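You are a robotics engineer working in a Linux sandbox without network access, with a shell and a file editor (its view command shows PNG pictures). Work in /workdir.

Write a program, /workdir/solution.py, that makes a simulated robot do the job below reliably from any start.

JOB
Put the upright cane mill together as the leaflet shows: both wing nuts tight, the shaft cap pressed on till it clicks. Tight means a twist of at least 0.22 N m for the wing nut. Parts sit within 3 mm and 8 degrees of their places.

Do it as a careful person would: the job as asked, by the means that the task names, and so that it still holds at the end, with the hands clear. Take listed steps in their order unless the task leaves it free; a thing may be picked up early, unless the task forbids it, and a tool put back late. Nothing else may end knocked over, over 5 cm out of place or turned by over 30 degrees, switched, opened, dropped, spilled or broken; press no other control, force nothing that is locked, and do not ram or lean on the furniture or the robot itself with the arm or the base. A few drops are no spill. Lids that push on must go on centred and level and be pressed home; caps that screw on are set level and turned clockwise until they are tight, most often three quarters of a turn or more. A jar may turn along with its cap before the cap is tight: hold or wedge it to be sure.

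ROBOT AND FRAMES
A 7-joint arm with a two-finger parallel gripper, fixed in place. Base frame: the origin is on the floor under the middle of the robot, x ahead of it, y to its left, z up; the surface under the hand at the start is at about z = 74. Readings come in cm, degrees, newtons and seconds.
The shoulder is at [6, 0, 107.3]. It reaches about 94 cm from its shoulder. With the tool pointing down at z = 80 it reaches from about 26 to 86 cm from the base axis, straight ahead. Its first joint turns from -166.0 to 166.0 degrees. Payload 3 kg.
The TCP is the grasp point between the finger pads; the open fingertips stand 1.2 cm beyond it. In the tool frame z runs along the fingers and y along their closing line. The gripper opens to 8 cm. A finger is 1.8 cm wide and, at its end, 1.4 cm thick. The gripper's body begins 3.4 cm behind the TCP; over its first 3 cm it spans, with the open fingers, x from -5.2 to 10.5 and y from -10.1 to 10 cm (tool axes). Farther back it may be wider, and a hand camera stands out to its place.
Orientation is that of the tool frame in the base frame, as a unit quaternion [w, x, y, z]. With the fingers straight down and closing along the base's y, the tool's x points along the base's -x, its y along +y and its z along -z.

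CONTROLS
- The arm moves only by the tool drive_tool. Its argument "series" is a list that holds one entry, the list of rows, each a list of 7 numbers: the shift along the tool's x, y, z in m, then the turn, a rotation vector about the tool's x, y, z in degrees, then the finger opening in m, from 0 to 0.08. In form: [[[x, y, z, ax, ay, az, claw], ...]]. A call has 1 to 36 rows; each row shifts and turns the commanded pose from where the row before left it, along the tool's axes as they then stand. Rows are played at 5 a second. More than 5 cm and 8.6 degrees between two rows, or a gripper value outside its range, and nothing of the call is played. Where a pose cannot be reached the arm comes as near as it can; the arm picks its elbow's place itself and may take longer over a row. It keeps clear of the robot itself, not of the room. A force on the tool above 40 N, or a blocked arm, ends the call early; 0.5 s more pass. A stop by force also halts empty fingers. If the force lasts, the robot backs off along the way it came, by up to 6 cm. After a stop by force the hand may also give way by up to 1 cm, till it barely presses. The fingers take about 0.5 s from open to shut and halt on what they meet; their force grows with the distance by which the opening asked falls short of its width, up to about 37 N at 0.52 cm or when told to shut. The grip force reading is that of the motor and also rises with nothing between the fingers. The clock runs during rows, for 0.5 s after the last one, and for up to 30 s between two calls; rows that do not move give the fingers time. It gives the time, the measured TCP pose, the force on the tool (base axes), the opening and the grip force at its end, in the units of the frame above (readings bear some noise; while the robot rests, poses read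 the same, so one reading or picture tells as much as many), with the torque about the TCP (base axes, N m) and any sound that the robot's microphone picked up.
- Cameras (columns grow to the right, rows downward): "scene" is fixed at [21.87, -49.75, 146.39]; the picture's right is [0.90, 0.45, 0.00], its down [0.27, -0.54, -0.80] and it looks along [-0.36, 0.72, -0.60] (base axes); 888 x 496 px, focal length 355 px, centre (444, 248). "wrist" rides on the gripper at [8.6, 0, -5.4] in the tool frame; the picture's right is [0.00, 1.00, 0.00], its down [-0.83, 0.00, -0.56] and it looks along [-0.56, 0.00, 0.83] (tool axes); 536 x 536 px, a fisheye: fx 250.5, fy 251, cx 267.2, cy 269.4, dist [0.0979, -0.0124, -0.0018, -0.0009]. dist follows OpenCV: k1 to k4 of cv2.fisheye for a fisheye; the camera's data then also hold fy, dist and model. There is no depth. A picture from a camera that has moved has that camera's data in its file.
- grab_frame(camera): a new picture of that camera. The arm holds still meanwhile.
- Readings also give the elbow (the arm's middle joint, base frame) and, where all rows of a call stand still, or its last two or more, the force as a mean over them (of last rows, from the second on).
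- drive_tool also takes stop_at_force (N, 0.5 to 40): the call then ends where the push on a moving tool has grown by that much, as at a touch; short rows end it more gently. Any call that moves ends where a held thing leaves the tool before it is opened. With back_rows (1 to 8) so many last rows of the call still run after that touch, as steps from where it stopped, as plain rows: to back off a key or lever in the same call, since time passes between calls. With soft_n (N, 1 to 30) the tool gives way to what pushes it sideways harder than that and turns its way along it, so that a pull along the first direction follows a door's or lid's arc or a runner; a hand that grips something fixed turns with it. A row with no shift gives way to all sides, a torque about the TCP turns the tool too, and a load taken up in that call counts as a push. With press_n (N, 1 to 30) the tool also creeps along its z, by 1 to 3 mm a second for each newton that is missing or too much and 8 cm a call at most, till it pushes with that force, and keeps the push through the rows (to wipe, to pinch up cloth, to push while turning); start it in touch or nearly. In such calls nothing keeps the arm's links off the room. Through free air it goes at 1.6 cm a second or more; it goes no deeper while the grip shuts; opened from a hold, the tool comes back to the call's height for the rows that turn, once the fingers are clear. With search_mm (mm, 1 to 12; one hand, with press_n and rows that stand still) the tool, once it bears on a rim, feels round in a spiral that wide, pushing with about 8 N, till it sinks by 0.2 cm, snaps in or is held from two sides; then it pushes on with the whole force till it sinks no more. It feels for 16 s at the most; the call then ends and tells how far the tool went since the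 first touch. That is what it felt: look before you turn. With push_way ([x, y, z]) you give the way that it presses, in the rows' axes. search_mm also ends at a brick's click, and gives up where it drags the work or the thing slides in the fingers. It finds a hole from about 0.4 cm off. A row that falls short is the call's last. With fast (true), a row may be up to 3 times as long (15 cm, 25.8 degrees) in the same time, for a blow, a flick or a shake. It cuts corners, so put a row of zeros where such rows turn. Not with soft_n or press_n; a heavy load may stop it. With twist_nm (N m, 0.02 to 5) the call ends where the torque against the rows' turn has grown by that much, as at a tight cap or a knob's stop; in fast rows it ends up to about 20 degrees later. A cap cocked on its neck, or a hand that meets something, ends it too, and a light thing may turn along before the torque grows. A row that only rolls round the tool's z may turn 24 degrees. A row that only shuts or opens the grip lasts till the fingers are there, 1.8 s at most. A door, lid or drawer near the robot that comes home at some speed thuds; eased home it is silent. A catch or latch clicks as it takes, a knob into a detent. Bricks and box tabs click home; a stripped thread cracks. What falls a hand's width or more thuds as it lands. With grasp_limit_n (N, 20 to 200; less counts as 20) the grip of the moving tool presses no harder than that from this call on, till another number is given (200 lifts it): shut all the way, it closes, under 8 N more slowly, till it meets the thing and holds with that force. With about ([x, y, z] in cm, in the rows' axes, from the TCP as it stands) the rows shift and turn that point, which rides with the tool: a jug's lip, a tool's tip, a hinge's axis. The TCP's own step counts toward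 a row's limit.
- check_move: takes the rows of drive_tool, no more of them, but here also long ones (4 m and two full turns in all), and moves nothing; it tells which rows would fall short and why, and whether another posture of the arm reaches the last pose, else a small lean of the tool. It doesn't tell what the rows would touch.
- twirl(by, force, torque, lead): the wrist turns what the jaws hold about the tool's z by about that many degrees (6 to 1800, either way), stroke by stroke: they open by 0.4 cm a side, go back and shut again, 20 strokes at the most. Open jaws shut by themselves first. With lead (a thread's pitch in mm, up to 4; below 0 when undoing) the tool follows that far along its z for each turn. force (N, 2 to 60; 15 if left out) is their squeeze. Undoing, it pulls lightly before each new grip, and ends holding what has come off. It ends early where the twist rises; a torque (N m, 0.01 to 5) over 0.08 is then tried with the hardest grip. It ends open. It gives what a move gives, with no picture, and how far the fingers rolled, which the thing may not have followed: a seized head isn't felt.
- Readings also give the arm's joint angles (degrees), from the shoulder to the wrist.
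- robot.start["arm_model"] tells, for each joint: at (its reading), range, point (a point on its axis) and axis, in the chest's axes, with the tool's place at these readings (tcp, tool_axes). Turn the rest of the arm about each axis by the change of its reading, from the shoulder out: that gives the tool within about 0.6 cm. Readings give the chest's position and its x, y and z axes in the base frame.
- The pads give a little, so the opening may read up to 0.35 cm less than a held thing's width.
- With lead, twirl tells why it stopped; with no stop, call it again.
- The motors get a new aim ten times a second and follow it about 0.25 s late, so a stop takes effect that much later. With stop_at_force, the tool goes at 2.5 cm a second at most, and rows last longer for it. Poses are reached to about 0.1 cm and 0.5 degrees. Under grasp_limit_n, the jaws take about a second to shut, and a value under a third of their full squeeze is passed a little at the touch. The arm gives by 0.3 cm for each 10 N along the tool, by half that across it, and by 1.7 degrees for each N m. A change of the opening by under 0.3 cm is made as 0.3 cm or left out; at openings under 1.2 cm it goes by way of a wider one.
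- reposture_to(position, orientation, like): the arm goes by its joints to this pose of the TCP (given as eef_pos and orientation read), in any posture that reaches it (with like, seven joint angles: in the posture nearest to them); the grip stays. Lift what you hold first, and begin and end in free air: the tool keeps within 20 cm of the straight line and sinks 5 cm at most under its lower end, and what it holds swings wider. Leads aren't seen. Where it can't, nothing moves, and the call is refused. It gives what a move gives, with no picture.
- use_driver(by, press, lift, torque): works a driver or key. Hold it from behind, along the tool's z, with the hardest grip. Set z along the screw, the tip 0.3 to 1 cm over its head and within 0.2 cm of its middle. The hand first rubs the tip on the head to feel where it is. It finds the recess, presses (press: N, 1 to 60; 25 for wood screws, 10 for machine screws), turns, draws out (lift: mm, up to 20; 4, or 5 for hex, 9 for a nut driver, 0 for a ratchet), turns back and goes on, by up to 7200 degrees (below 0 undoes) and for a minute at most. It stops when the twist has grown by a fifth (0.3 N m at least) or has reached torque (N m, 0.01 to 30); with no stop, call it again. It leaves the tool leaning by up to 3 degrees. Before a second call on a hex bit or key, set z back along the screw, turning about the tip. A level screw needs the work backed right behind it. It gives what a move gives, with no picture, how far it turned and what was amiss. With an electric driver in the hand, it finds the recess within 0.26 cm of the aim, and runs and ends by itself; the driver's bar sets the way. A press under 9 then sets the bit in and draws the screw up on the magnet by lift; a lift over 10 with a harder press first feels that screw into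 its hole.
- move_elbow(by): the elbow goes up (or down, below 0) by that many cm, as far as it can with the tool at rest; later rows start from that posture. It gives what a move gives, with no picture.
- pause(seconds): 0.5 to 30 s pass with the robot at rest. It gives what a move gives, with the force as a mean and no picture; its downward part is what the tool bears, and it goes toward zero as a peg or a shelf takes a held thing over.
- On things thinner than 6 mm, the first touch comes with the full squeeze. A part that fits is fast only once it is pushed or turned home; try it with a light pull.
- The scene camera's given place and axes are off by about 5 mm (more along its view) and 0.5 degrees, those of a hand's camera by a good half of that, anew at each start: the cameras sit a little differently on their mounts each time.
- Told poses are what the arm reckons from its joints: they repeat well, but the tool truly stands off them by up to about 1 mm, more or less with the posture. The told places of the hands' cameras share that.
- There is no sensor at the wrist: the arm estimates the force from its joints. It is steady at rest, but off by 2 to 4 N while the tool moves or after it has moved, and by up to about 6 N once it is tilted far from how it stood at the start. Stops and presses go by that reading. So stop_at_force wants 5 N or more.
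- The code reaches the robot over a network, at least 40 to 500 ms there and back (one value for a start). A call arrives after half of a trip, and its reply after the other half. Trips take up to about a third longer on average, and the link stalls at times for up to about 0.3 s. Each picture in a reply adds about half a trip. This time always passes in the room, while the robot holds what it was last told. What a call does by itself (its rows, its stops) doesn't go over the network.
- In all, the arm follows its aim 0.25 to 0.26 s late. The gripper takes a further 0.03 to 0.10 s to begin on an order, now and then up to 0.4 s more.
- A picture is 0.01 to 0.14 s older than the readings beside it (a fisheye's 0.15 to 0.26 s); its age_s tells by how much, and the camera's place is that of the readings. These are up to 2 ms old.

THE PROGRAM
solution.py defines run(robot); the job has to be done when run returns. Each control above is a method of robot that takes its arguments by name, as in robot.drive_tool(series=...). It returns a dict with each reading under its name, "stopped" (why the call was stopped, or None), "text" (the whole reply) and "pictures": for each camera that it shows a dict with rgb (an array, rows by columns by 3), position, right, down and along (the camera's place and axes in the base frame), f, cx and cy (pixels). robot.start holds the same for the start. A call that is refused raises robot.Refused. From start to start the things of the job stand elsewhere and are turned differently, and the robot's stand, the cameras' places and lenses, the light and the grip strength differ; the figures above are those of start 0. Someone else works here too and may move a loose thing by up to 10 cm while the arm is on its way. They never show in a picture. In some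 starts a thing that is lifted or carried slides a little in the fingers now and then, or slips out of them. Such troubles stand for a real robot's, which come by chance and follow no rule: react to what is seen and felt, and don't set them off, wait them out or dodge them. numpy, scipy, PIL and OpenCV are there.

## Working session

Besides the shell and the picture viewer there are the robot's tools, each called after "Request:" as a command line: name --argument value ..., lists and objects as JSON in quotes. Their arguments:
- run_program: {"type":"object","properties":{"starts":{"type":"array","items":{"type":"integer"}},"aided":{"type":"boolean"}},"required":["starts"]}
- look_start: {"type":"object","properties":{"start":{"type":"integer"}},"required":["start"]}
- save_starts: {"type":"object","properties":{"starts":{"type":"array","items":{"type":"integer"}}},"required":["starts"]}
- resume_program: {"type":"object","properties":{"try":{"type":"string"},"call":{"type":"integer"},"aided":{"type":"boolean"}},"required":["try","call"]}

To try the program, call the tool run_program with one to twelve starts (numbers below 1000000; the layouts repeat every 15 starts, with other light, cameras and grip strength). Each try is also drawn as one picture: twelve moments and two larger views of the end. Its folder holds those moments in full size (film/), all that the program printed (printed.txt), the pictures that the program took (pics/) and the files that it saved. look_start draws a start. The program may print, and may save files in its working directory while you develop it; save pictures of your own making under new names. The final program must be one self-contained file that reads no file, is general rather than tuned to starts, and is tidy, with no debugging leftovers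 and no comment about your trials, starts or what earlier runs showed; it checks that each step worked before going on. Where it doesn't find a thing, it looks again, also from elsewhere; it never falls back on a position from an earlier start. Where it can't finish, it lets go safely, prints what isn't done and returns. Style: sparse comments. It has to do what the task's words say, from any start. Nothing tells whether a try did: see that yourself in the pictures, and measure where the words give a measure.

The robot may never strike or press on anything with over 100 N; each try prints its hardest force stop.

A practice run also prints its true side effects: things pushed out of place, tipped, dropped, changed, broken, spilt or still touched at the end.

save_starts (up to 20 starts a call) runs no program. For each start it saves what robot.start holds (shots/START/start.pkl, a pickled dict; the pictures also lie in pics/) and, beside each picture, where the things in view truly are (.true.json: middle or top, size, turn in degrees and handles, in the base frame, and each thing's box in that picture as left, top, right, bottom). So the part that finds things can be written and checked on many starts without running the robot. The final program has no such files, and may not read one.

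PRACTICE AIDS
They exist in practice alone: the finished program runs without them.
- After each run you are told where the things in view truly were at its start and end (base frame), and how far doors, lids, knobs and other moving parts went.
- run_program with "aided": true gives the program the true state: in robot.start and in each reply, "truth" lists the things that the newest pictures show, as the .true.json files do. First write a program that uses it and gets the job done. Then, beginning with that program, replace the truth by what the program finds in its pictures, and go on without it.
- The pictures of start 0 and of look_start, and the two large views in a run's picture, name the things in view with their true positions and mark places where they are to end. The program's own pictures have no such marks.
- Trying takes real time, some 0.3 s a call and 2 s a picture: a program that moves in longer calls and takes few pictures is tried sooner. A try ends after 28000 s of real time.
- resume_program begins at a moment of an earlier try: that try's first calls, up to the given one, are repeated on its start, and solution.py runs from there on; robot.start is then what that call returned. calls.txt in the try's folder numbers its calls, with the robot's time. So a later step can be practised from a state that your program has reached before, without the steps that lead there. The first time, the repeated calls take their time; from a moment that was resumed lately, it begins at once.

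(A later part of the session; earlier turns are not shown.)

```bash
cd /workdir && cat src/a_geom.py src/b_shapes.py src/c_vision.py
```

```text
"""Assembles the upright cane mill. Lengths are in cm, angles in degrees, poses are 4x4 matrices."""
import collections
import functools
import itertools

import cv2
import numpy as np
from scipy import ndimage
from scipy.spatial import ConvexHull, cKDTree
from scipy.spatial.transform import Rotation

EX, EY, UP = np.eye(3)
TOOL_DOWN = np.diag([-1.0, 1.0, -1.0, 1.0])


# ---------------------------------------------------------------- geometry

def unit(v):
    v = np.asarray(v, float)
    return v / (np.linalg.norm(v, axis=-1, keepdims=True) + 1e-12)


def shift(*xyz):
    T = np.eye(4)
    T[:3, 3] = xyz[0] if len(xyz) == 1 else xyz
    return T


def spin(rotvec, pivot=(0, 0, 0)):
    T = np.eye(4)
    T[:3, :3] = Rotation.from_rotvec(rotvec, degrees=True).as_matrix()
    T[:3, 3] = pivot - T[:3, :3] @ pivot
    return T


def rx(angle):
    return spin(EX * angle)


def ry(angle):
    return spin(EY * angle)


def rz(angle):
    return spin(UP * angle)


def inv(T):
    out = np.eye(4)
    out[:3, :3] = T[:3, :3].T
    out[:3, 3] = -T[:3, :3].T @ T[:3, 3]
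    return out


def apply(T, points):
    return np.asarray(points, float) @ T[:3, :3].T + T[:3, 3]


def rotvec(T):
    return Rotation.from_matrix(T[:3, :3]).as_rotvec(degrees=True)


def heading(v):
    return float(np.degrees(np.arctan2(v[1], v[0])))


def toward(angle):
    return np.array([np.cos(np.radians(angle)), np.sin(np.radians(angle)), 0.0])


def yaw_of(T):
    return heading(T[:3, 0])


def tilt_of(T):
    return float(np.degrees(np.arccos(np.clip(T[2, 2], -1, 1))))


def wrap(angle, period=360.0):
    return (angle + period / 2) % period - period / 2


def gap(A, B):
    return float(np.linalg.norm(A[:3, 3] - B[:3, 3]))


def flat_gap(A, B):
    return float(np.linalg.norm(A[:2, 3] - B[:2, 3]))


def between(A, B, t):
    T = A @ spin(rotvec(inv(A) @ B) * t)
    T[:3, 3] = A[:3, 3] * (1 - t) + B[:3, 3] * t
    return T


def raised(T, height):
    return shift(0, 0, height) @ T


def ring(radius, count, z=0.0, phase=0.0):
    a = np.radians(phase) + np.arange(count) * 2 * np.pi / count
    return np.stack([radius * np.cos(a), radius * np.sin(a), np.full(count, z)], 1)


def cuboid(xs, ys, zs):
    return np.array(list(itertools.product(xs, ys, zs)), float)


class Solid:
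    """A convex body."""

    def __init__(self, points):
        hull = ConvexHull(points)
        planes = np.unique(np.round(hull.equations, 4), axis=0)
        self.normals, self.offsets = planes[:, :3], planes[:, 3]
        self.corners, self.faces = hull.points[hull.vertices], hull.points[hull.simplices]
        self.centre = (self.corners.min(0) + self.corners.max(0)) / 2
        self.radius = np.linalg.norm(self.corners - self.centre, axis=1).max()

    def distance(self, points):
        return (points @ self.normals.T + self.offsets).max(-1)

    def hides(self, points, eye):
        rays = eye - points
        t = np.clip(((self.centre - points) * rays).sum(1) / (rays * rays).sum(1), 0, 1)
        hidden = np.linalg.norm(points + t[:, None] * rays - self.centre, axis=1) < self.radius
        if hidden.any():
            depth = points[hidden] @ self.normals.T + self.offsets + 0.03
            rate = rays[hidden] @ self.normals.T + 1e-12
            t = -depth / rate
            enter = np.where(rate < 0, t, 0).max(1).clip(0)
            hidden[hidden] = np.where(rate > 0, t, 1).min(1) > enter
        return hidden


class Shape:
    """A union of convex bodies with the edges that a camera sees on it."""

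    def __init__(self, spacing=0.15, grain=0.35):
        self.spacing, self.grain = spacing, grain
        self.solids, self.cones = [], []
        self.edges = np.zeros((0, 4, 3))
        self.tags = np.zeros(0, object)

    def _add(self, points, tangents, one, other, tag):
        new = np.stack(np.broadcast_arrays(points, tangents, one, other), 1)
        self.edges = np.concatenate([self.edges, new])
        self.tags = np.concatenate([self.tags, [tag] * len(new)])

    def body(self, points):
        self.solids.append(Solid(points))

    def line(self, a, b, one, other=None, tag=''):
        a, b = np.asarray(a, float), np.asarray(b, float)
        n = max(1, round(np.linalg.norm(b - a) / self.spacing))
        t = (np.arange(n)[:, None] + 0.5) / n
        self._add(a + t * (b - a), unit(b - a), one, one if other is None else other, tag)

    def circle(self, radius, z, one=(0, 1), other=(0, 1), at=(0, 0), tag=''):
        """one and other are the (radial, axial) normals of the faces that meet there."""
        out = ring(1.0, max(12, round(2 * np.pi * radius / self.spacing)))
        self._add(out * radius + [*at, z], np.cross(UP, out),
                  out * one[0] + UP * one[1], out * other[0] + UP * other[1], tag)

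    def round(self, r0, z0, z1, r1=None, at=(0, 0), rims=(True, True), tag=''):
        r1 = r0 if r1 is None else r1
        self.body(np.vstack([ring(r0, 20, z0), ring(r1, 20, z1)]) + [*at, 0])
        self.cones.append((np.array([*at, 0.0]), r0, z0, r1, z1, tag))
        side = unit([z1 - z0, r0 - r1])
        if rims[0]:
            self.circle(r0, z0, side, (0, -1), at, tag + ' foot')
        if rims[1]:
            self.circle(r1, z1, side, (0, 1), at, tag + ' top')

    def outline(self, corners, z, up=1, walls=True, T=np.eye(4), tag=''):
        """The edges of a flat face; its corners go counter-clockwise."""
        pts = apply(T, [[x, y, z] for x, y in np.asarray(corners)[:, :2]])
        face = T[:3, 2] * up
        for a, b in zip(pts, np.roll(pts, -1, 0)):
            self.line(a, b, face, unit(np.cross(b - a, T[:3, 2])) if walls else face, tag)

    def prism(self, corners, z0, z1, T=np.eye(4), solid=True, uprights=True, tag=''):
        flat = np.array([[x, y, 0] for x, y in np.asarray(corners)[:, :2]], float)
        if solid:
            self.body(apply(T, np.vstack([flat + UP * z0, flat + UP * z1])))
        self.outline(corners, z0, -1, T=T, tag=tag + ' foot')
        self.outline(corners, z1, 1, T=T, tag=tag + ' top')
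        if uprights:
            walls = unit(np.cross(np.roll(flat, -1, 0) - flat, UP)) @ T[:3, :3].T
            for p, one, other in zip(flat, walls, np.roll(walls, 1, 0)):
                self.line(apply(T, p + UP * z0), apply(T, p + UP * z1), one, other, tag + ' side')

    def hides(self, points, eye):
        hidden = np.zeros(len(points), bool)
        for solid in self.solids:
            hidden |= solid.hides(points, eye)
        return hidden

    def distance(self, points):
        return np.min([solid.distance(points) for solid in self.solids], 0)

    def points(self):
        """Points all over the surface."""
        points = []
        for face in (face for solid in self.solids for face in solid.faces):
            n = int(np.linalg.norm(face - np.roll(face, 1, 0), axis=1).max() / 0.3) + 1
            i, j = np.nonzero(np.add.outer(np.arange(n + 1), np.arange(n + 1)) <= n)
            points.append(np.stack([i, j, n - i - j], 1) / n @ face)
        points = np.vstack(points)
        points = points[self.distance(points) > -0.05]
        return points[np.unique(np.round(points / self.grain), axis=0, return_index=True)[1]]

    def contour(self, eye):
        """Points, tangents and tags of the edges and silhouettes seen from eye."""
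        rays = unit(eye - self.edges[:, 0])
        facing = np.maximum((rays * self.edges[:, 2]).sum(1), (rays * self.edges[:, 3]).sum(1)) > 0.05
        points, tangents, tags = [self.edges[facing, 0]], [self.edges[facing, 1]], [self.tags[facing]]
        for at, r0, z0, r1, z1, tag in self.cones:
            e = eye - at
            cosine = (r0 + (r1 - r0) * (e[2] - z0) / (z1 - z0)) / (np.hypot(e[0], e[1]) + 1e-9)
            if abs(cosine) < 0.95:
                n = max(1, round((z1 - z0) / self.spacing))
                t = (np.arange(n)[:, None] + 0.5) / n
                for sign in (-1, 1):
                    out = toward(heading(e) + sign * np.degrees(np.arccos(cosine)))
                    a, b = at + out * r0 + UP * z0, at + out * r1 + UP * z1
                    points.append(a + t * (b - a))
                    tangents.append(np.tile(unit(b - a), (n, 1)))
                    tags.append(np.array([tag + ' wall'] * n, object))
        points, tangents, tags = np.vstack(points), np.vstack(tangents), np.concatenate(tags)
        seen = ~self.hides(points, eye)
        return points[seen], tangents[seen], tags[seen]


# ---------------------------------------------------------------- the parts and the hand

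TABLE = 74.0
PITCH = 5.1
POST_X = 11.5
TRAY_Z = 3.6
BOSS_Z = 5.6
POST_Z = 14.8
STUD_Z = 17.8
RACK_Z = 2.6
TEETH = 14


def rounded_box(x, y, radius, steps=5):
    return np.vstack([ring(radius, 4 * steps, phase=90 * k)[:steps + 1, :2] + [sx * (x - radius), sy * (y - radius)]
                      for k, (sx, sy) in enumerate([(1, 1), (-1, 1), (-1, -1), (1, -1)])])


def hexagon(flats):
    return ring(flats / np.sqrt(3), 6, phase=30)


def make_frame():
    """x runs to the right as seen from the spout, which lies on the -y side."""
    s = Shape(0.3, 0.6)
    tray = rounded_box(13.4, 5.0, 2.0)
    for sign in (-1, 1):
        s.body(cuboid((-12, 12), (4.7 * sign, 4.95 * sign), (2, TRAY_Z + 0.75)))
        s.body(cuboid((13.05 * sign, 13.35 * sign), (-3.5, 3.5), (2, TRAY_Z + 0.75)))
        s.body(np.vstack([cuboid((9.8 * sign, 12.6 * sign), (-8.8, 8.8), (0, 0.4)),
                          cuboid((10.2 * sign, 12.2 * sign), (-4.5, 4.5), (2.6,))]))
    s.body(cuboid((-1.4, 1.4), (-9.0, -4.5), (2.2, 4.0)))
    s.body(np.vstack([np.c_[tray, np.full(len(tray), z)] for z in (0.0, TRAY_Z)]))
    s.outline(tray, TRAY_Z + 0.8, tag='tray')
    for x in (-PITCH, 0, PITCH):
        s.round(1.79, TRAY_Z, BOSS_Z, at=(x, 0), rims=(False, True), tag=f'boss{x}')
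        s.circle(1.075, BOSS_Z - 0.03, at=(x, 0), tag=f'bore{x}')
    for x in (-POST_X, POST_X):
        s.round(1.3, TRAY_Z, POST_Z, 1.1, at=(x, 0), rims=(False, True), tag=f'post{x}')
        s.round(0.39, POST_Z, STUD_Z - 0.15, at=(x, 0), rims=(False, False), tag=f'stud{x}')
        s.round(0.39, STUD_Z - 0.15, STUD_Z, 0.3, at=(x, 0), rims=(False, True), tag=f'studtip{x}')
    return s


def make_bush():
    s = Shape()
    s.round(1.0, 0.06, 1.4, rims=(True, False), tag='barrel')
    s.round(1.48, 1.4, 2.18, tag='flange')
    s.circle(0.78, 2.2, tag='bore')
    return s


def make_gear():
    s = Shape()
    tooth = np.array([[2.1, -0.27], [2.5, -0.23], [2.85, -0.07], [2.85, 0.07], [2.5, 0.23], [2.1, 0.27]])
    teeth = [apply(rz(k * 360 / TEETH), np.c_[tooth, np.zeros(6)]) for k in range(TEETH)]
    s.prism(np.vstack(teeth), 0, 1.2, solid=False, uprights=False, tag='teeth')
    s.body(np.vstack([ring(2.12, 20), ring(2.12, 20, 1.2)]))
    for t in teeth:
        s.body(np.vstack([t, t + UP * 1.2]))
    s.round(1.35, 1.2, 2.2, rims=(False, True), tag='hub')
    s.outline(hexagon(1.7), 2.2, walls=False, tag='hex')
    return s


def make_roller(long):
    s = Shape(0.2)
    s.round(0.69, 0.1, 2.0, rims=(False, False), tag='stub')
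    s.round(2.43, 2.05, 7.83, tag='drum')
    s.prism(hexagon(1.55), 7.85, 9.8, tag='hex')
    if long:
        s.round(0.69, 9.8, 12.4, rims=(False, True), tag='journal')
        s.prism(hexagon(1.1), 12.5, 15.5, tag='drive')
        s.round(0.4, 15.5, 17.05, rims=(False, False), tag='tip')
        s.round(0.4, 17.05, 17.2, 0.27, rims=(False, True), tag='tipend')
    else:
        s.round(0.69, 9.8, 12.9, rims=(False, False), tag='journal')
        s.round(0.69, 12.9, 13.1, 0.53, rims=(False, True), tag='tipend')
    return s


def make_plate():
    s = Shape(0.3)
    s.prism(rounded_box(13.5, 2.32, 2.1), 0, 1.4, uprights=False, tag='plate')
    for z, up in ((0, -1), (1.4, 1)):
        for x, radius in ((-POST_X, 0.47), (-PITCH, 1.09), (0, 1.09), (PITCH, 1.09), (POST_X, 0.47)):
            s.circle(radius, z, (0, up), (0, up), (x, 0), f'hole{x}')
    return s


def make_nut():
    s = Shape(0.12)
    s.round(0.95, 0, 1.3, 0.73, tag='body')
    s.circle(0.48, 0, (0, -1), (0, -1), tag='bore')
    wing = np.array([[0.85, 0.3], [1.33, 0.38], [2.18, 1.5], [2.15, 2.05], [1.85, 2.38], [1.3, 2.3], [0.68, 1.25]])
    for turn in (0, 180):
        s.prism(wing, -0.17, 0.17, rz(turn) @ rx(90), uprights=False, tag='wing')
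    return s


def make_cap():
    s = Shape()
    s.round(1.1, 0.03, 1.2, rims=(True, False), tag='side')
    s.round(1.1, 1.2, 1.45, 1.16, rims=(False, False), tag='bead')
    s.round(1.16, 1.45, 1.92, 0.92, rims=(False, True), tag='crown')
    return s


def make_crank():
    """The hub's foot is the origin; the arm runs along x."""
    s = Shape(0.25)
    s.round(1.28, 0, 3.35, tag='hub')
    s.outline(hexagon(1.12), 3.38, walls=False, tag='hex')
    s.prism([(0.5, -0.87), (15.4, -0.87), (15.4, 0.87), (0.5, 0.87)], 2.45, 3.35, uprights=False, tag='arm')
    s.round(1.2, 4.6, 8.6, at=(14.75, 0), rims=(False, False), tag='handle')
    s.body(np.vstack([ring(0.8, 12, 3.35), ring(1.15, 12, 4.6), ring(1.15, 12, 8.6), ring(0.9, 12, 9.6)]) + [14.75, 0, 0])
    return s


def make_rack():
    s = Shape(0.5, 0.8)
    s.prism([(-12, -10), (12, -10), (12, 10), (-12, 10)], 0, RACK_Z, uprights=False, tag='board')
    s.body(cuboid((3.2, 5.4), (-8.4, -3.0), (RACK_Z, 5.0)))
    for x in (-8, 0, 8):
        s.circle(0.8, RACK_Z, at=(x, 5), tag='hole')
    return s


def make_leaflet():
    s = Shape(0.8, 1.0)
    card = [(-21, 0), (21, 0), (21, 30), (-21, 30)]
    s.outline(card, 0, walls=False, T=rx(62), tag='card')
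    s.body(np.vstack([apply(rx(62), np.c_[card, np.zeros(4)]), cuboid((-21, 21), (15,), (0,))]))
    return s


def make_finger():
    """The finger on the +y side, its pad's face at y = 0."""
    s = Shape()
    s.body(cuboid((-0.92, 0.92), (0, 1.5), (-0.62, 1.22)))
    s.body(np.vstack([cuboid((-0.92, 0.92), (0.75, 1.6), (-0.55,)), cuboid((-1.08, 1.08), (1.6, 2.7), (-2.5,))]))
    s.body(cuboid((-1.08, 1.08), (0.9, 2.7), (-4.0, -2.5)))
    return s


def make_pad_marks():
    s = Shape(0.06)
    for side in (-1, 1):
        x, face = 0.87 * side, EX * side
        s.line((x, 0.15, 0.9), (x, 0.75, 0.9), face, tag='tip')
        s.line((x, 0.93, -0.4), (x, 0.93, 0.75), face, tag='seam')
        s.line((x, 1.45, -0.4), (x, 1.45, 0.75), face, tag='back')
        s.line((-0.83 * side, 0.15, -0.58), (-0.83 * side, 0.65, -0.58), face, tag='far')
    s.line((-0.65, 0.8, -0.58), (0.65, 0.8, -0.58), -UP, tag='root')
    return s


def make_palm():
    s = Shape()
    s.body(np.vstack([cuboid((-1.6, 1.6), (-9.6, 9.6), (-3.6,)), cuboid((-2.2, 2.2), (-10.3, 10.3), (-4.8,)),
                      cuboid((-2.7, 2.7), (-10.3, 10.3), (-11.0,))]))
    return s


def make_hand():
    """All that is fixed to the tool, apart from the fingers."""
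    s = make_palm()
    s.body(cuboid((-5.25, -2.5), (-1.7, 1.7), (-8.6, -4.7)))
    s.body(apply(shift(9.2, 0, -6.9) @ ry(-34), cuboid((-1.35, 1.35), (-1.35, 1.35), (-1.3, 1.3))))
    s.body(np.vstack([cuboid((2.5,), (-0.6, 0.6), (-10.5, -9.0)), cuboid((8.5,), (-0.6, 0.6), (-8.2, -6.6))]))
    s.body(cuboid((-4.2, 4.2), (-10.3, 10.8), (-16.5, -11.5)))
    s.body(np.vstack([ring(5.0, 8, -11.0), ring(5.5, 8, -27.0)]))
    return s


HAND = make_hand()
FRAME, FINGER, PAD_MARKS, PALM = make_frame(), make_finger(), make_pad_marks(), make_palm()
SHAPES = {'bush': make_bush(), 'gear': make_gear(), 'short': make_roller(False), 'long': make_roller(True),
          'plate': make_plate(), 'nut': make_nut(), 'cap': make_cap(), 'crank': make_crank(),
          'frame': FRAME, 'rack': make_rack(), 'leaflet': make_leaflet()}


def finger_poses(tool, opening):
    return [tool @ rz(turn) @ shift(0, opening / 2, 0) for turn in (0, 180)]


# ---------------------------------------------------------------- pictures and model fitting

def camera_pose(picture):
    T = shift(picture['position'])
    axes = np.array([picture['right'], picture['down'], picture['along']], float).T
    T[:3, :3] = Rotation.from_matrix(axes).as_matrix()
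    return T


class View:
    """One picture. A wrist picture follows rig.mount, the calibrated place of the camera on the tool."""

    def __init__(self, picture, rig=None, opening=8.0):
        self.rgb = np.ascontiguousarray(picture['rgb'])
        self.focal = np.array([picture['f'], picture.get('fy', picture['f'])])
        self.centre = np.array([picture['cx'], picture['cy']])
        self.dist = picture['dist'] if picture.get('model') == 'fisheye' else None
        self.told, self.rig, self.opening = camera_pose(picture), rig, opening
        lab = cv2.cvtColor(self.rgb.astype(np.float32) / 255, cv2.COLOR_RGB2Lab)
        lab[..., 0] = 20 * np.sqrt(lab[..., 0] + 4)
        self.lab = cv2.GaussianBlur(lab, (0, 0), 0.6)

    @property
    def tool(self):
        return self.told @ inv(self.rig.told_mount)

    @property
    def pose(self):
        return self.told if self.rig is None else self.tool @ self.rig.mount

    @property
    def eye(self):
        return self.pose[:3, 3]

    def _stretch(self, angle):
        return np.polyval([*self.dist[::-1], 1], angle * angle)

    def project(self, points):
        c = apply(inv(self.pose), points)
        if self.dist is None:
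            return self.centre + self.focal * c[..., :2] / np.maximum(c[..., 2:], 1e-3)
        r = np.sqrt(c[..., :1] ** 2 + c[..., 1:2] ** 2) + 1e-9
        angle = np.minimum(np.arctan2(r, c[..., 2:]), 1.5)
        return self.centre + self.focal * c[..., :2] * (angle * self._stretch(angle) / r)

    def rays(self, pixels):
        xy = (np.asarray(pixels, float) - self.centre) / self.focal
        r = np.linalg.norm(xy, axis=-1, keepdims=True) + 1e-9
        angle = np.arctan(r)
        if self.dist is not None:
            for _ in range(8):
                angle = r / self._stretch(angle)
        return np.concatenate([xy / r * np.sin(angle), np.cos(angle)], -1) @ self.pose[:3, :3].T

    def on_level(self, pixels, z):
        rays = self.rays(pixels)
        return self.eye + rays * (z - self.eye[2]) / np.minimum(rays[..., 2:], -1e-3)

    def inside(self, pixels, margin=4):
        height, width = self.rgb.shape[:2]
        ok = ((pixels >= margin) & (pixels < np.array([width, height]) - 1 - margin)).all(-1)
        if self.dist is not None:
            ok &= np.linalg.norm((pixels - self.centre) / self.focal, axis=-1) < 1.17
        return ok

    def hand(self):
        if self.rig is None:
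            return []
        return [(PALM, self.tool)] + [(FINGER, T) for T in finger_poses(self.tool, self.opening)]

    def sees(self, points, blockers=(), past_hand=False):
        seen = self.inside(self.project(points))
        for shape, T in [*([] if past_hand else self.hand()), *blockers]:
            back = inv(T)
            seen[seen] = ~shape.hides(apply(back, points[seen]), apply(back, self.eye))
        return seen

    def sample(self, pixels, image=None):
        flat = pixels.reshape(len(pixels), -1, 2).astype(np.float32)
        out = cv2.remap(self.lab if image is None else image, flat, None, cv2.INTER_LINEAR,
                        borderMode=cv2.BORDER_REPLICATE)
        return out.reshape(pixels.shape[:-1] + out.shape[2:])


def visible_edges(shape, T, view, blockers=(), only=None):
    points, tangents, tags = shape.contour(apply(inv(T), view.eye))
    points, tangents = apply(T, points), tangents @ T[:3, :3].T
    keep = view.sees(points, blockers, shape is PAD_MARKS) & (np.abs((unit(points - view.eye) * tangents).sum(1)) < 0.97)
    if only:
        keep &= np.array([tag.startswith(only) for tag in tags], bool)
    return points[keep], tangents[keep], tags[keep]


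def match_edges(view, points, tangents, reach):
    """For each edge point: its miss in pixels, the miss's gradient in space, and a weight."""
    pixels = view.project(points)
    jacobian = np.stack([(view.project(points + 0.01 * e) - pixels) / 0.01 for e in np.eye(3)], -1)
    along = unit((jacobian @ tangents[..., None])[..., 0])
    across = along[:, ::-1] * [1, -1]
    steps = np.arange(-reach - 1, reach + 1.01, 0.5)
    line = pixels[:, None] + steps[:, None] * across[:, None]
    colour = np.mean([view.sample(line + k * along[:, None]) for k in (-1, 0, 1)], 0)
    slope = np.linalg.norm(colour[:, 2:] - colour[:, :-2], axis=-1)
    inner, steps = slope[:, 1:-1], steps[2:-2]
    peaks = np.where((inner >= slope[:, :-2]) & (inner > slope[:, 2:]), inner, 0)
    best = (np.sqrt(peaks) * np.exp(-(steps / reach) ** 2)).argmax(1)
    rows = np.arange(len(points))
    left, top, right = (slope[rows, best + k] for k in range(3))
    miss = steps[best] + 0.25 * np.clip((left - right) / np.minimum(left - 2 * top + right, -1e-6), -1, 1)
    strength = peaks[rows, best]
    return miss, (across[:, None] @ jacobian)[:, 0], strength ** 2 / (strength ** 2 + 25)


FLAT = (1, 1, 0, 0, 0, 1)
SLIDE = (1, 1, 0, 0, 0, 0)
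FREE = (1, 1, 1, 1, 1, 1)


def fit(shape, T, views, freedom=FLAT, reaches=(5, 3, 2, 1.5), blockers=(), only=None, axes=None, pivot=None):
    """Moves a pose onto the edges in the pictures and tells what share of them it explains.

    freedom scales the expected shifts (0.5 cm) and turns (10 degrees) along the given axes.
    """
    axes = np.eye(3) if axes is None else axes[:3, :3]
    scale = np.array(freedom) * np.repeat([0.5, np.radians(10)], 3)
    pivot = np.zeros(3) if pivot is None else pivot
    total, share = np.zeros(6), 0.0
    for reach in reaches:
        terms = []
        for view in views:
            points, tangents, _ = visible_edges(shape, T, view, blockers, only)
            if len(points):
                terms.append((points, *match_edges(view, points, tangents, reach)))
        if sum(len(term[0]) for term in terms) < 10:
            return T, 0.0
        points, miss, gradient, weight = (np.concatenate(column) for column in zip(*terms))
        centre = apply(T, pivot)
        A = np.hstack([gradient @ axes, np.cross(points - centre, gradient) @ axes]) * scale
        step = np.zeros(6)
        for _ in range(6):
            w = weight / (1 + ((miss - A @ step) / (0.3 * reach)) ** 2)
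            step = np.linalg.solve((A.T * w) @ A + 4 * np.eye(6), (A.T * w) @ miss - 4 * total)
        total += step
        share = float(np.mean(weight * np.exp(-(miss - A @ step) ** 2)))
        step *= scale
        T = shift(axes @ step[:3]) @ spin(axes @ np.degrees(step[3:]), centre) @ T
    return T, share


def calibrate(rig, views, things, fingers=True, reaches=(8, 6, 4, 3, 2, 2, 1.5, 1.5)):
    """Fits the wrist camera's mount together with the poses of [shape, pose] things that stand level."""
    size = 6 + 4 * len(things)
    prior = np.diag([1 / 0.3 ** 2] * 3 + [1 / np.radians(0.4) ** 2] * 3 + [1, 1, 1e5, 10] * len(things))
    total = np.zeros(size)
    for reach in reaches:
        blocks = []
        for view in views:
            tool = view.tool
            targets = [(k, shape, T) for k, (shape, T) in enumerate(things)]
            targets += [(None, PAD_MARKS, T) for T in finger_poses(tool, view.opening) if fingers]
            for k, shape, T in targets:
                others = [thing for i, thing in enumerate(things) if i != k]
                points, tangents, _ = visible_edges(shape, T, view, others)
                if not len(points):
                    continue
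                miss, gradient, weight = match_edges(view, points, tangents, reach)
                A = np.zeros((len(points), size))
                A[:, :3] = -gradient @ tool[:3, :3]
                A[:, 3:6] = -np.cross(points - view.eye, gradient) @ tool[:3, :3]
                if k is not None:
                    A[:, 6 + 4 * k:9 + 4 * k] = gradient
                    A[:, 9 + 4 * k] = np.cross(points - T[:3, 3], gradient)[:, 2]
                blocks.append((A, miss, weight))
        A, miss, weight = (np.concatenate(column) for column in zip(*blocks))
        step = np.zeros(size)
        for _ in range(6):
            w = weight / (1 + ((miss - A @ step) / (0.3 * reach)) ** 2)
            step = np.linalg.solve((A.T * w) @ A + prior, (A.T * w) @ miss - prior @ total)
        total += step
        rig.mount = shift(step[:3]) @ spin(np.degrees(step[3:6]), rig.mount[:3, 3]) @ rig.mount
        for thing, move in zip(things, step[6:].reshape(-1, 4)):
            thing[1] = shift(move[:3]) @ thing[1] @ rz(np.degrees(move[3]))
    return float(np.mean(weight * np.exp(-(miss - A @ step) ** 2)))
```

```bash
cd /workdir && cat src/d_find.py src/e_arm.py
```

```text
# ---------------------------------------------------------------- finding the things

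Look = collections.namedtuple('Look', 'colours core size tilts period')
UPRIGHT, ROLLER_TILTS = ((0,),), ((0,), (90,), *(range(low, low + 20, 4) for low in range(6, 70, 20)))
LOOKS = {'frame': Look(('green',), (0, 0, 3), 6.0, UPRIGHT, 360),
         'leaflet': Look(('steel', 'green', 'black', 'bronze', 'red'), (0, 9, 5), 7.0, UPRIGHT, 360),
         'rack': Look(('bronze', 'black'), (0, 0, 2.6), 6.0, UPRIGHT, 360),
         'crank': Look(('red', 'bronze'), (6.5, 0, 2.9), 3.5, UPRIGHT, 360),
         'plate': Look(('green',), (0, 0, 0.7), 6.0, UPRIGHT, 180),
         'gear': Look(('black', 'steel'), (0, 0, 1.1), 1.5, ((0,), (180,)), 180),
         'bush': Look(('bronze', 'black', 'red'), (0, 0, 1.4), 0.9, ((0,), (180,), (90,), (70,)), 0),
         'cap': Look(('black', 'steel'), (0, 0, 1.0), 0.7, ((0,), (180,), (90,)), 0),
         'long': Look(('steel', 'black'), (0, 0, 5), 1.6, ROLLER_TILTS, 60),
         'short': Look(('steel', 'black'), (0, 0, 5), 1.6, ROLLER_TILTS, 60),
         'nut': Look(('steel',), (0, 0, 1.2), 0.9, ((117,), (0,)), 180)}
ROLLERS = ('long', 'short')
CELL = 0.4


class Thing:
    def __init__(self, kind, pose, score=0.0):
        self.kind, self.shape, self.pose, self.score = kind, SHAPES[kind], pose, score
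        self.seated = False

    @property
    def core(self):
        return apply(self.pose, LOOKS[self.kind].core)

    @property
    def sure(self):
        usual = abs(tilt_of(self.pose) - LOOKS[self.kind].tilts[0][0]) < 3
        return usual and self.score > (1.35 if LOOKS[self.kind].colours[0] == 'steel' and self.kind != 'leaflet' else 1.05)


def ramp(x, zero, one):
    return np.clip((x - zero) / (one - zero), 0, 1)


def tones(view):
    """Redness, blueness and brightness on a log scale."""
    red, green, blue = np.log(cv2.GaussianBlur(view.rgb.astype(np.float32), (0, 0), 0.8) + 6).transpose(2, 0, 1)
    return np.dstack([red - green, blue - green, (red + green + blue) / 3])


def table_tone(views):
    """The commonest bright colour under the camera."""
    disc = np.vstack([ring(r, 8 * r) for r in range(2, 30)])
    found = []
    for view in views:
        points = disc + [*view.eye[:2], TABLE]
        found.append(view.sample(view.project(points[view.sees(points)]), tones(view)))
    found = np.vstack(found)
    found = found[found[:, 2] > np.percentile(found[:, 2], 40), :2]
    counts, reds, blues = np.histogram2d(*found.T, 100, [(-0.5, 0.5), (-0.7, 0.3)])
    i, j = np.unravel_index(ndimage.gaussian_filter(counts, 1.5).argmax(), counts.shape)
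    return np.median(found[np.linalg.norm(found - [reds[i], blues[j]], axis=1) < 0.06], 0)


def colour_classes(view, tone):
    red, blue, light = (tones(view) - [*tone, 0]).astype(np.float32).transpose(2, 0, 1)
    plain = light[(np.abs(red) < 0.06) & (np.abs(blue) < 0.06) & (light > 4.2)]
    light = light - (np.median(plain) if len(plain) else 5.0)
    cool = blue - 0.15 * np.maximum(light, -1)
    return {'green': ramp(red, -0.15, -0.3) * ramp(blue, 0.2, 0.1),
            'bronze': ramp(blue - 0.1 * light, -0.1, -0.25) * ramp(red, -0.05, 0.05),
            'red': ramp(red + 0.5 * blue, 0.4, 0.65),
            'black': ramp(light, -0.7, -1.1) * ramp(blue, -0.1, 0.03) * ramp(np.abs(red), 0.35, 0.2),
            'steel': ramp(cool, 0.03, 0.09) * ramp(np.abs(red + 0.03), 0.25, 0.15) * ramp(light, -1.6, -1.1),
            'table': ramp(np.abs(cool), 0.09, 0.05) * ramp(np.abs(red), 0.13, 0.08) * ramp(light, -1, -0.7)}


def silhouette(view, shape, T):
    mask = np.zeros(view.rgb.shape[:2], np.uint8)
    faces = np.vstack([solid.faces for solid in shape.solids])
    t = np.arange(4)[:, None] / 4
    rims = (faces[:, :, None] * (1 - t) + np.roll(faces, -1, 1)[:, :, None] * t).reshape(len(faces), -1, 3)
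    for rim in np.round(view.project(apply(T, rims))).astype(np.int32):
        cv2.fillPoly(mask, [rim], 1)
    return mask


def grown(mask, pixels):
    kernel = cv2.getStructuringElement(cv2.MORPH_ELLIPSE, (2 * abs(pixels) + 1,) * 2)
    return (cv2.dilate if pixels > 0 else cv2.erode)(mask.astype(np.uint8), kernel) > 0


@functools.lru_cache(None)
def resting(kind, tilt):
    """The pose on the floor z = 0 with the thing's core over the origin."""
    T = rx(tilt) @ shift(-np.array(LOOKS[kind].core))
    return raised(T, -apply(T, Solids(SHAPES[kind]).corners)[:, 2].min())


@functools.lru_cache(None)
def probes(kind):
    """Points of a thing that show its colour, and points beside it that do not."""
    shape, inside, beside = SHAPES[kind], SHAPES[kind].points, np.zeros((0, 3))
    if kind == 'leaflet':
        card = np.array([(x, y, 0) for x in range(-24, 25, 4) for y in (-2, 1, 4, 8, 14)])
        points, on = np.maximum(apply(rx(62), card), [-99, -99, 0]), (np.abs(card[:, 0]) < 21) & (card[:, 1] > 0)
        return points[on], points[~on]
    if kind in ('frame', 'rack', 'plate'):
        level = np.mgrid[-15:15.1:1.5, -12:12.1:1.5, 0:1].reshape(3, -1).T + UP * 0.8 * LOOKS[kind].core[2]
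        distance = shape.distance(level)
        return level[(distance < 0) & (shape.distance(level * [1.3, 1.3, 1]) > -0.1)], level[(distance > 0.6) & (distance < 2.6)]
    if kind in ('long', 'short'):
        axis = np.arange(0.5, 17, 0.6)[:, None] * UP
        drum = np.vstack([ring(2.0, 8, z) for z in (2.4, 5, 7.5)])
        return np.vstack([drum, axis[shape.distance(axis) < 0]]), axis[shape.distance(axis) > 0.5]
    if kind == 'crank':
        inside = inside[(inside[:, 2] < 3.4) & (inside[:, 0] < 13)]
    inside = inside[np.random.default_rng(0).permutation(len(inside))[:60]]
    return inside + 0.12 * unit(LOOKS[kind].core - inside), beside


def best_views(views, point, blockers=(), count=4):
    """The nearest pictures that show a point."""
    ranked = sorted(views, key=lambda view: np.linalg.norm(view.eye - point)
                    + 100 * (not view.sees(point[None])[0]) + 15 * (not view.sees(point[None], blockers)[0]))
    return ranked[:count]


class Scan:
    """What a set of pictures says about the colours in space, given the things already known."""

    def __init__(self, views, tone, cells, allowed):
        """cells is a grid of points on the table; things are looked for over the allowed ones."""
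        self.views, self.cells, self.allowed = views, cells, allowed
        self.classes = [colour_classes(view, tone) for view in views]
        self.trust = []
        for view in views:
            pixels = np.mgrid[1.5:view.rgb.shape[0]:4, 1.5:view.rgb.shape[1]:4][::-1].transpose(1, 2, 0)
            seen = view.sees((view.eye + 60 * view.rays(pixels)).reshape(-1, 3)).reshape(pixels.shape[:2])
            nearness = np.clip(38 / np.linalg.norm(view.on_level(pixels, TABLE) - view.eye, axis=-1), 0.6, 1.7) ** 2
            self.trust.append(cv2.resize((grown(seen, -2) * nearness).astype(np.float32), view.rgb.shape[1::-1]))
        self.known, self.masks, self.layers, self.projected = [], [], {}, {}

    def add(self, kind, T):
        self.known.append((SHAPES[kind], T))
        masks = [silhouette(view, SHAPES[kind], T) for view in self.views]
        self.masks.append((LOOKS[kind].colours, [(grown(mask, 3), grown(mask, -2)) for mask in masks]))
        self.layers = {}

    def keep(self, count):
        """Forgets all but the first things."""
        self.known, self.masks, self.layers = self.known[:count], self.masks[:count], {}

    def layer(self, k, colour):
        """The colour and its weight in one picture; known things explain their own colours and blurred outlines."""
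        shown = self.classes[k][colour]
        weight, faint = self.trust[k].copy(), self.trust[k] * np.maximum(shown, 0.1)
        for colours, masks in self.masks:
            outer, inner = masks[k]
            np.minimum(weight, faint, out=weight, where=outer)
            if colour in colours or colour == 'steel':
                weight[outer if colour in colours else outer & ~inner] = 0
        return np.dstack([shown * weight, weight]).astype(np.float32)

    def evidence(self, colour, pixels):
        """From 1 where all pictures show the colour to 0 where none does; pixels is keyed by picture."""
        if colour not in self.layers:
            self.layers[colour] = {view: self.layer(k, colour) for k, view in enumerate(self.views)}
        total = sum(view.sample(at, self.layers[colour][view]) for view, at in pixels.items())
        return (total[..., 0] + 0.09) / (total[..., 1] + 0.3)

    def level(self, colour, height):
        if height not in self.projected:
            self.projected[height] = {view: view.project(self.cells + UP * height).astype(np.float32) for view in self.views}
        return self.evidence(colour, self.projected[height])

    def table_outline(self):
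        top = ndimage.binary_opening((self.level('table', 0) > 0.65) & self.allowed, iterations=3)
        labels, _ = ndimage.label(top)
        sizes = np.bincount(labels[top], minlength=2)
        return self.cells[sizes[labels] > 0.15 * sizes.max()]

    def spot(self, kind, floor, allowed):
        """Where most of the thing's colour is left unexplained."""
        look = LOOKS[kind]
        heights = {round(apply(resting(kind, tilt), look.core)[2] / 1.3) * 1.3 for tilts in look.tilts for tilt in tilts}
        seen = allowed * np.max([ndimage.gaussian_filter(
            ramp(self.level(look.colours[0], floor + height), 0.35, 1) * self.allowed,
            look.size / CELL) for height in heights], 0)
        return self.cells.reshape(-1, 3)[seen.argmax()] + UP * floor if seen.max() > 0.02 else None

    def match(self, kind, poses, views):
        inside, beside = probes(kind)
        points = np.einsum('nij,pj->npi', poses[:, :3, :3], np.vstack([inside, beside])) + poses[:, None, :3, 3]
        if LOOKS[kind].size < 1.55:
            around = ring(np.hypot(*inside[:, :2].T).max() + 1.2, 16)
            points = np.hstack([points, (poses @ [*LOOKS[kind].core, 1])[:, None, :3] + around])
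        seen = self.evidence(LOOKS[kind].colours[0], {view: view.project(points) for view in views})
        return (seen[:, :len(inside)].sum(1) - seen[:, len(inside):].sum(1)) / len(inside)

    def guess(self, kind, spot, tilts, yaws, views):
        """The pose near a spot that covers most of the thing's colour."""
        look, random, count = LOOKS[kind], np.random.default_rng(0), 240
        rests = np.array([resting(kind, tilt) for tilt in tilts])
        spread = np.array([0.6 * look.size, 0.6 * look.size, 25, len(rests) / 3])
        tries = np.c_[random.normal(0, spread[0], (count, 2)), random.uniform(*yaws, count), random.uniform(0, len(rests), count)]
        for shrink in (0.6, 0.35, 0.2, 0.1, 0):
            poses = np.tile(np.eye(4), (count, 1, 1))
            poses[:, :3, :3] = Rotation.from_rotvec(tries[:, 2:3] * UP, degrees=True).as_matrix()
            poses[:, :3, 3] = spot + np.c_[tries[:, :2], np.zeros(count)]
            poses = poses @ rests[np.clip(tries[:, 3].astype(int), 0, len(rests) - 1)]
            order = np.argsort(-self.match(kind, poses, views))
            tries = np.repeat(tries[order[:count // 20]], 20, 0) + random.normal(0, 1, (count, 4)) * spread * shrink
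        return poses[order[0]]

    def explain(self, kind, spot):
        """The best way for this kind of thing to lie at the spot."""
        look, best = LOOKS[kind], None
        views = best_views(self.views, spot + UP * 2, self.known, 5 if look.size < 3 else 7)
        for tilts in look.tilts:
            for yaws in ((0, 90), (90, 180), (180, 270), (270, 360)) if look.size > 3 else ((0, 360),):
                T = self.guess(kind, spot, tilts, yaws, views)
                lean = 0.3 * (len(tilts) > 1)
                T, share = fit(SHAPES[kind], T, views, (1, 1, lean, lean, lean, 0.5),
                               (5, 3, 2) if look.size < 3 else (8, 5, 3, 2), self.known, pivot=np.array(look.core))
                score = self.match(kind, T[None], views)[0] + share + 0.08 * (tilts == look.tilts[0])
                if best is None or score > best.score:
                    best = Thing(kind, T, score)
            if best.score > 1.45:
                break
        return best

    def search(self, kinds, floor=0.0):
        """The likeliest things of one kind, or rollers of both; some may be missing."""
        count, allowed, found = len(self.known), self.allowed.copy(), []
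        for _ in range(len(kinds) + 3):
            spot = self.spot(kinds[0], floor, allowed)
            if spot is None or sum(max(thing.score for thing in ways.values()) > 1.35 for ways in found) == len(kinds):
                break
            ways = {kind: self.explain(kind, spot) for kind in set(kinds)}
            best = max(ways.values(), key=lambda thing: thing.score)
            allowed &= np.linalg.norm((self.cells - spot)[..., :2], axis=-1) > min(LOOKS[best.kind].size, 1.5) + 1
            if best.score > 0.8:
                found.append(ways)
                self.add(best.kind, best.pose)
        self.keep(count)
        found = sorted(found, key=lambda ways: -max(thing.score for thing in ways.values()))[:len(kinds)]
        things = max(([ways[kind] for ways, kind in zip(found, order)] for order in set(itertools.permutations(kinds))),
                     key=lambda things: sum(thing.score for thing in things))
        for thing in things:
            self.add(thing.kind, thing.pose)
        return things

# ---------------------------------------------------------------- the arm

class Trouble(Exception):
    """A step did not go as planned."""


class Lost(Trouble):
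    """The part has left the fingers."""


class Kinematics:
    """Works on whole batches of joint angles or poses."""

    def __init__(self, start):
        model, chest = start['arm_model'], np.array(start['chest position'])
        self.home, self.limits = np.array(model['at']), np.array(model['range'])
        self.points, self.axes = np.array(model['point']) + chest, unit(model['axis'])
        self.tool = shift(model['tcp'] + chest)
        self.tool[:3, :3] = Rotation.from_matrix(np.transpose(model['tool_axes'])).as_matrix()
        self.shoulder = self.points[0]

    def forward(self, joints):
        """Tool poses, and the points and axes of the joints."""
        T = np.tile(np.eye(4), (len(joints), 1, 1))
        points, axes = [], []
        for point, axis, angles in zip(self.points, self.axes, (joints - self.home).T):
            points.append(T[:, :3, :3] @ point + T[:, :3, 3])
            axes.append(T[:, :3, :3] @ axis)
            step = np.tile(np.eye(4), (len(joints), 1, 1))
            step[:, :3, :3] = Rotation.from_rotvec(angles[:, None] * axis, degrees=True).as_matrix()
            step[:, :3, 3] = point - step[:, :3, :3] @ point
            T = T @ step
        return T @ self.tool, np.stack(points, 1), np.stack(axes, 1)

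    def inverse(self, poses, seed=None):
        """Joint angles for the poses, and how awkward each is (inf: out of reach)."""
        poses = np.asarray(poses)
        if seed is None:
            away = poses[:, :2, 3] - self.shoulder[:2]
            azimuth = np.degrees(np.arctan2(away[:, 1], away[:, 0]))
            upright = poses[:, :3, 1] - poses[:, 2:3, 1] * (poses[:, :3, 2] - UP) / (poses[:, 2:3, 2] - 1.0001)
            yaw = np.degrees(np.arctan2(-upright[:, 0], upright[:, 1]))
            joints = np.tile([0.0, 30, 0, 95, 0, 55, 0], (len(poses), 1))
            joints[:, 0], joints[:, 6] = azimuth, wrap(azimuth - yaw + 45) - 45
        else:
            joints = np.array(np.broadcast_to(seed, (len(poses), 7)), float)
        low, high = self.limits.T + [[4], [-4]]
        low[3] = 30
        for k in range(45):
            T, points, axes = self.forward(joints)
            turn = Rotation.from_matrix(poses[:, :3, :3] @ T[:, :3, :3].transpose(0, 2, 1)).as_rotvec()
            error = np.hstack([poses[:, :3, 3] - T[:, :3, 3], 25 * turn])
            J = np.concatenate([np.cross(axes, T[:, None, :3, 3] - points), 25 * axes], 2).transpose(0, 2, 1)
            ease = np.zeros_like(joints)
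            if k < 35:
                ease[:, 2] = -0.1 * joints[:, 2]
                ease += 0.3 * (np.clip(joints, low + 15, high - 15) - joints)
            ease = np.radians(ease)
            rest = error - (J @ ease[..., None])[..., 0]
            gram = J @ J.transpose(0, 2, 1) + 4 * np.eye(6)
            step = np.degrees(ease + (J.transpose(0, 2, 1) @ np.linalg.solve(gram, rest[..., None]))[..., 0])
            step /= np.maximum(1, np.abs(step).max(1, keepdims=True) / 12)
            joints = np.clip(joints + step, low, high)
        room = np.minimum(joints - low, high - joints)
        strain = (np.clip(1 - room / 20, 0, 1) ** 2).sum(1) * 2 + np.clip(1 - joints[:, 5] / 20, 0, 2)
        strain += 0.3 * (joints[:, 2] / 45) ** 2
        return joints, np.where(np.linalg.norm(error, axis=1) < 0.15, strain, np.inf)

    def solve(self, poses):
        """Like inverse, but tries other wrist postures where the first one is awkward."""
        joints, strain = self.inverse(poses)
        for twist in (-80, 80, -145, 145):
            again = np.flatnonzero((strain > 1) & (poses[:, 2, 2] > -0.8))
            if len(again):
                seed = np.tile([0.0, 30, 0, 110, twist, 65, 0], (len(again), 1))
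                wrist = poses[again, :2, 3] - 20 * poses[again, :2, 2] - self.shoulder[:2]
                seed[:, 0] = np.degrees(np.arctan2(wrist[:, 1], wrist[:, 0]))
                roll = (np.linalg.inv(self.forward(seed)[0]) @ poses[again])
                seed[:, 6] = wrap(np.degrees(np.arctan2(roll[:, 1, 0] - roll[:, 0, 1], roll[:, 0, 0] + roll[:, 1, 1])) + 45) - 45
                other, cost = self.inverse(poses[again], seed)
                better = cost < strain[again]
                joints[again[better]], strain[again[better]] = other[better], cost[better]
        return joints, strain

    def links(self, joints):
        """Centres of balls that hold the wrist and the forearm."""
        points = self.forward(joints[None])[1][0]
        return np.array([points[4] + t * (points[3] - points[4]) for t in (0, 0.2, 0.4, 0.6)])


def eased(count):
    t = np.arange(1, count + 1) / count
    return t if count < 3 else 0.5 * t + 0.25 * (1 - np.cos(np.pi * t))


class Arm:
    def __init__(self, robot, start):
        self.robot, self.kin = robot, Kinematics(start)
        self.read(start)
        self.claw = self.opening
        self.mounts = [inv(self.tool) @ camera_pose(start['pictures']['wrist'])]
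        self.told_mount = self.mount = self.mounts[0]

    def read(self, reply):
        w, x, y, z = reply['orientation']
        self.tool = shift(reply['eef_pos'])
        self.tool[:3, :3] = Rotation.from_quat([x, y, z, w]).as_matrix()
        self.joints, self.opening = np.array(reply['joint angles']), reply['grip_width']
        self.force, self.torque = np.array(reply['contact_force']), np.array(reply['torque'])
        self.stopped, self.text = reply['stopped'], reply['text']

    def look(self):
        picture = self.robot.grab_frame(camera='wrist')['pictures']['wrist']
        self.mounts.append(inv(self.tool) @ camera_pose(picture))
        return View(picture, self, self.opening)

    def average_mount(self):
        """Takes the noise of the pose readings out of the camera's told place on the tool."""
        mean = shift(np.mean([T[:3, 3] for T in self.mounts], 0))
        mean[:3, :3] = Rotation.from_matrix([T[:3, :3] for T in self.mounts]).mean().as_matrix()
        self.told_mount = self.mount = mean

    def play(self, poses, claw=None, **options):
        """Drives through the poses and tells whether it got to the end."""
        self.claw = float(np.clip(self.claw if claw is None else claw, 0, 8))
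        rows = []
        for A, B in zip([self.tool, *poses], poses):
            step = inv(A) @ B
            rows.append([*map(float, step[:3, 3] / 100), *map(float, rotvec(step)), self.claw / 100])
        for i in range(0, len(rows), 36):
            self.read(self.robot.drive_tool(series=[rows[i:i + 36]], **options))
            if self.stopped:
                return False
        return True

    @staticmethod
    def segment(A, B, stride=4.0, swing=8.0):
        rows = max(gap(A, B) / stride, np.linalg.norm(rotvec(inv(A) @ B)) / swing)
        return [between(A, B, t) for t in eased(int(rows * 1.35) + 1)]

    def line(self, T, stride=4.0, swing=8.0, rest=0, **options):
        return self.play(self.segment(self.tool, T, stride, swing) + [T] * rest, **options)

    def follow(self, path, stride=3.6, swing=7.0, rest=1, **options):
        """Drives along the poses at an even pace, gently at both ends."""
        steps = [max(gap(A, B) / stride, np.linalg.norm(rotvec(inv(A) @ B)) / swing, 1e-3)
                 for A, B in zip(path, path[1:])]
        marks = np.concatenate([[0], np.cumsum(steps)])
        count = int(marks[-1]) + 3
        pace = np.minimum(1, (np.minimum(np.arange(count), np.arange(count)[::-1]) + 1) / 3)
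        poses = []
        for at in np.cumsum(pace) / pace.sum() * marks[-1]:
            k = min(np.searchsorted(marks, at, 'right') - 1, len(steps) - 1)
            poses.append(between(path[k], path[k + 1], (at - marks[k]) / steps[k]))
        return self.play(poses + [path[-1]] * rest, **options)

    def settle(self, T, within=0.035, tries=4):
        """Small corrections against the friction of the joints."""
        for k in range(tries):
            turn = np.linalg.norm(rotvec(inv(self.tool) @ T))
            if flat_gap(self.tool, T) < within and gap(self.tool, T) < 3 * within and turn < 0.8:
                break
            goal = between(self.tool, T, 1.0 if k == 0 or gap(self.tool, T) > 0.3 else 0.7)
            if turn < 0.5:
                goal[:3, :3] = self.tool[:3, :3]
            if not self.line(goal, 1.5):
                return False
        return gap(self.tool, T) < 0.3

    def grip(self, opening, **options):
        self.play([self.tool], opening, **options)

    def roll(self, angle, **options):
        count = int(abs(angle) / 12) + 1
        return self.play([self.tool @ rz(angle * (k + 1) / count) for k in range(count)], **options)
```

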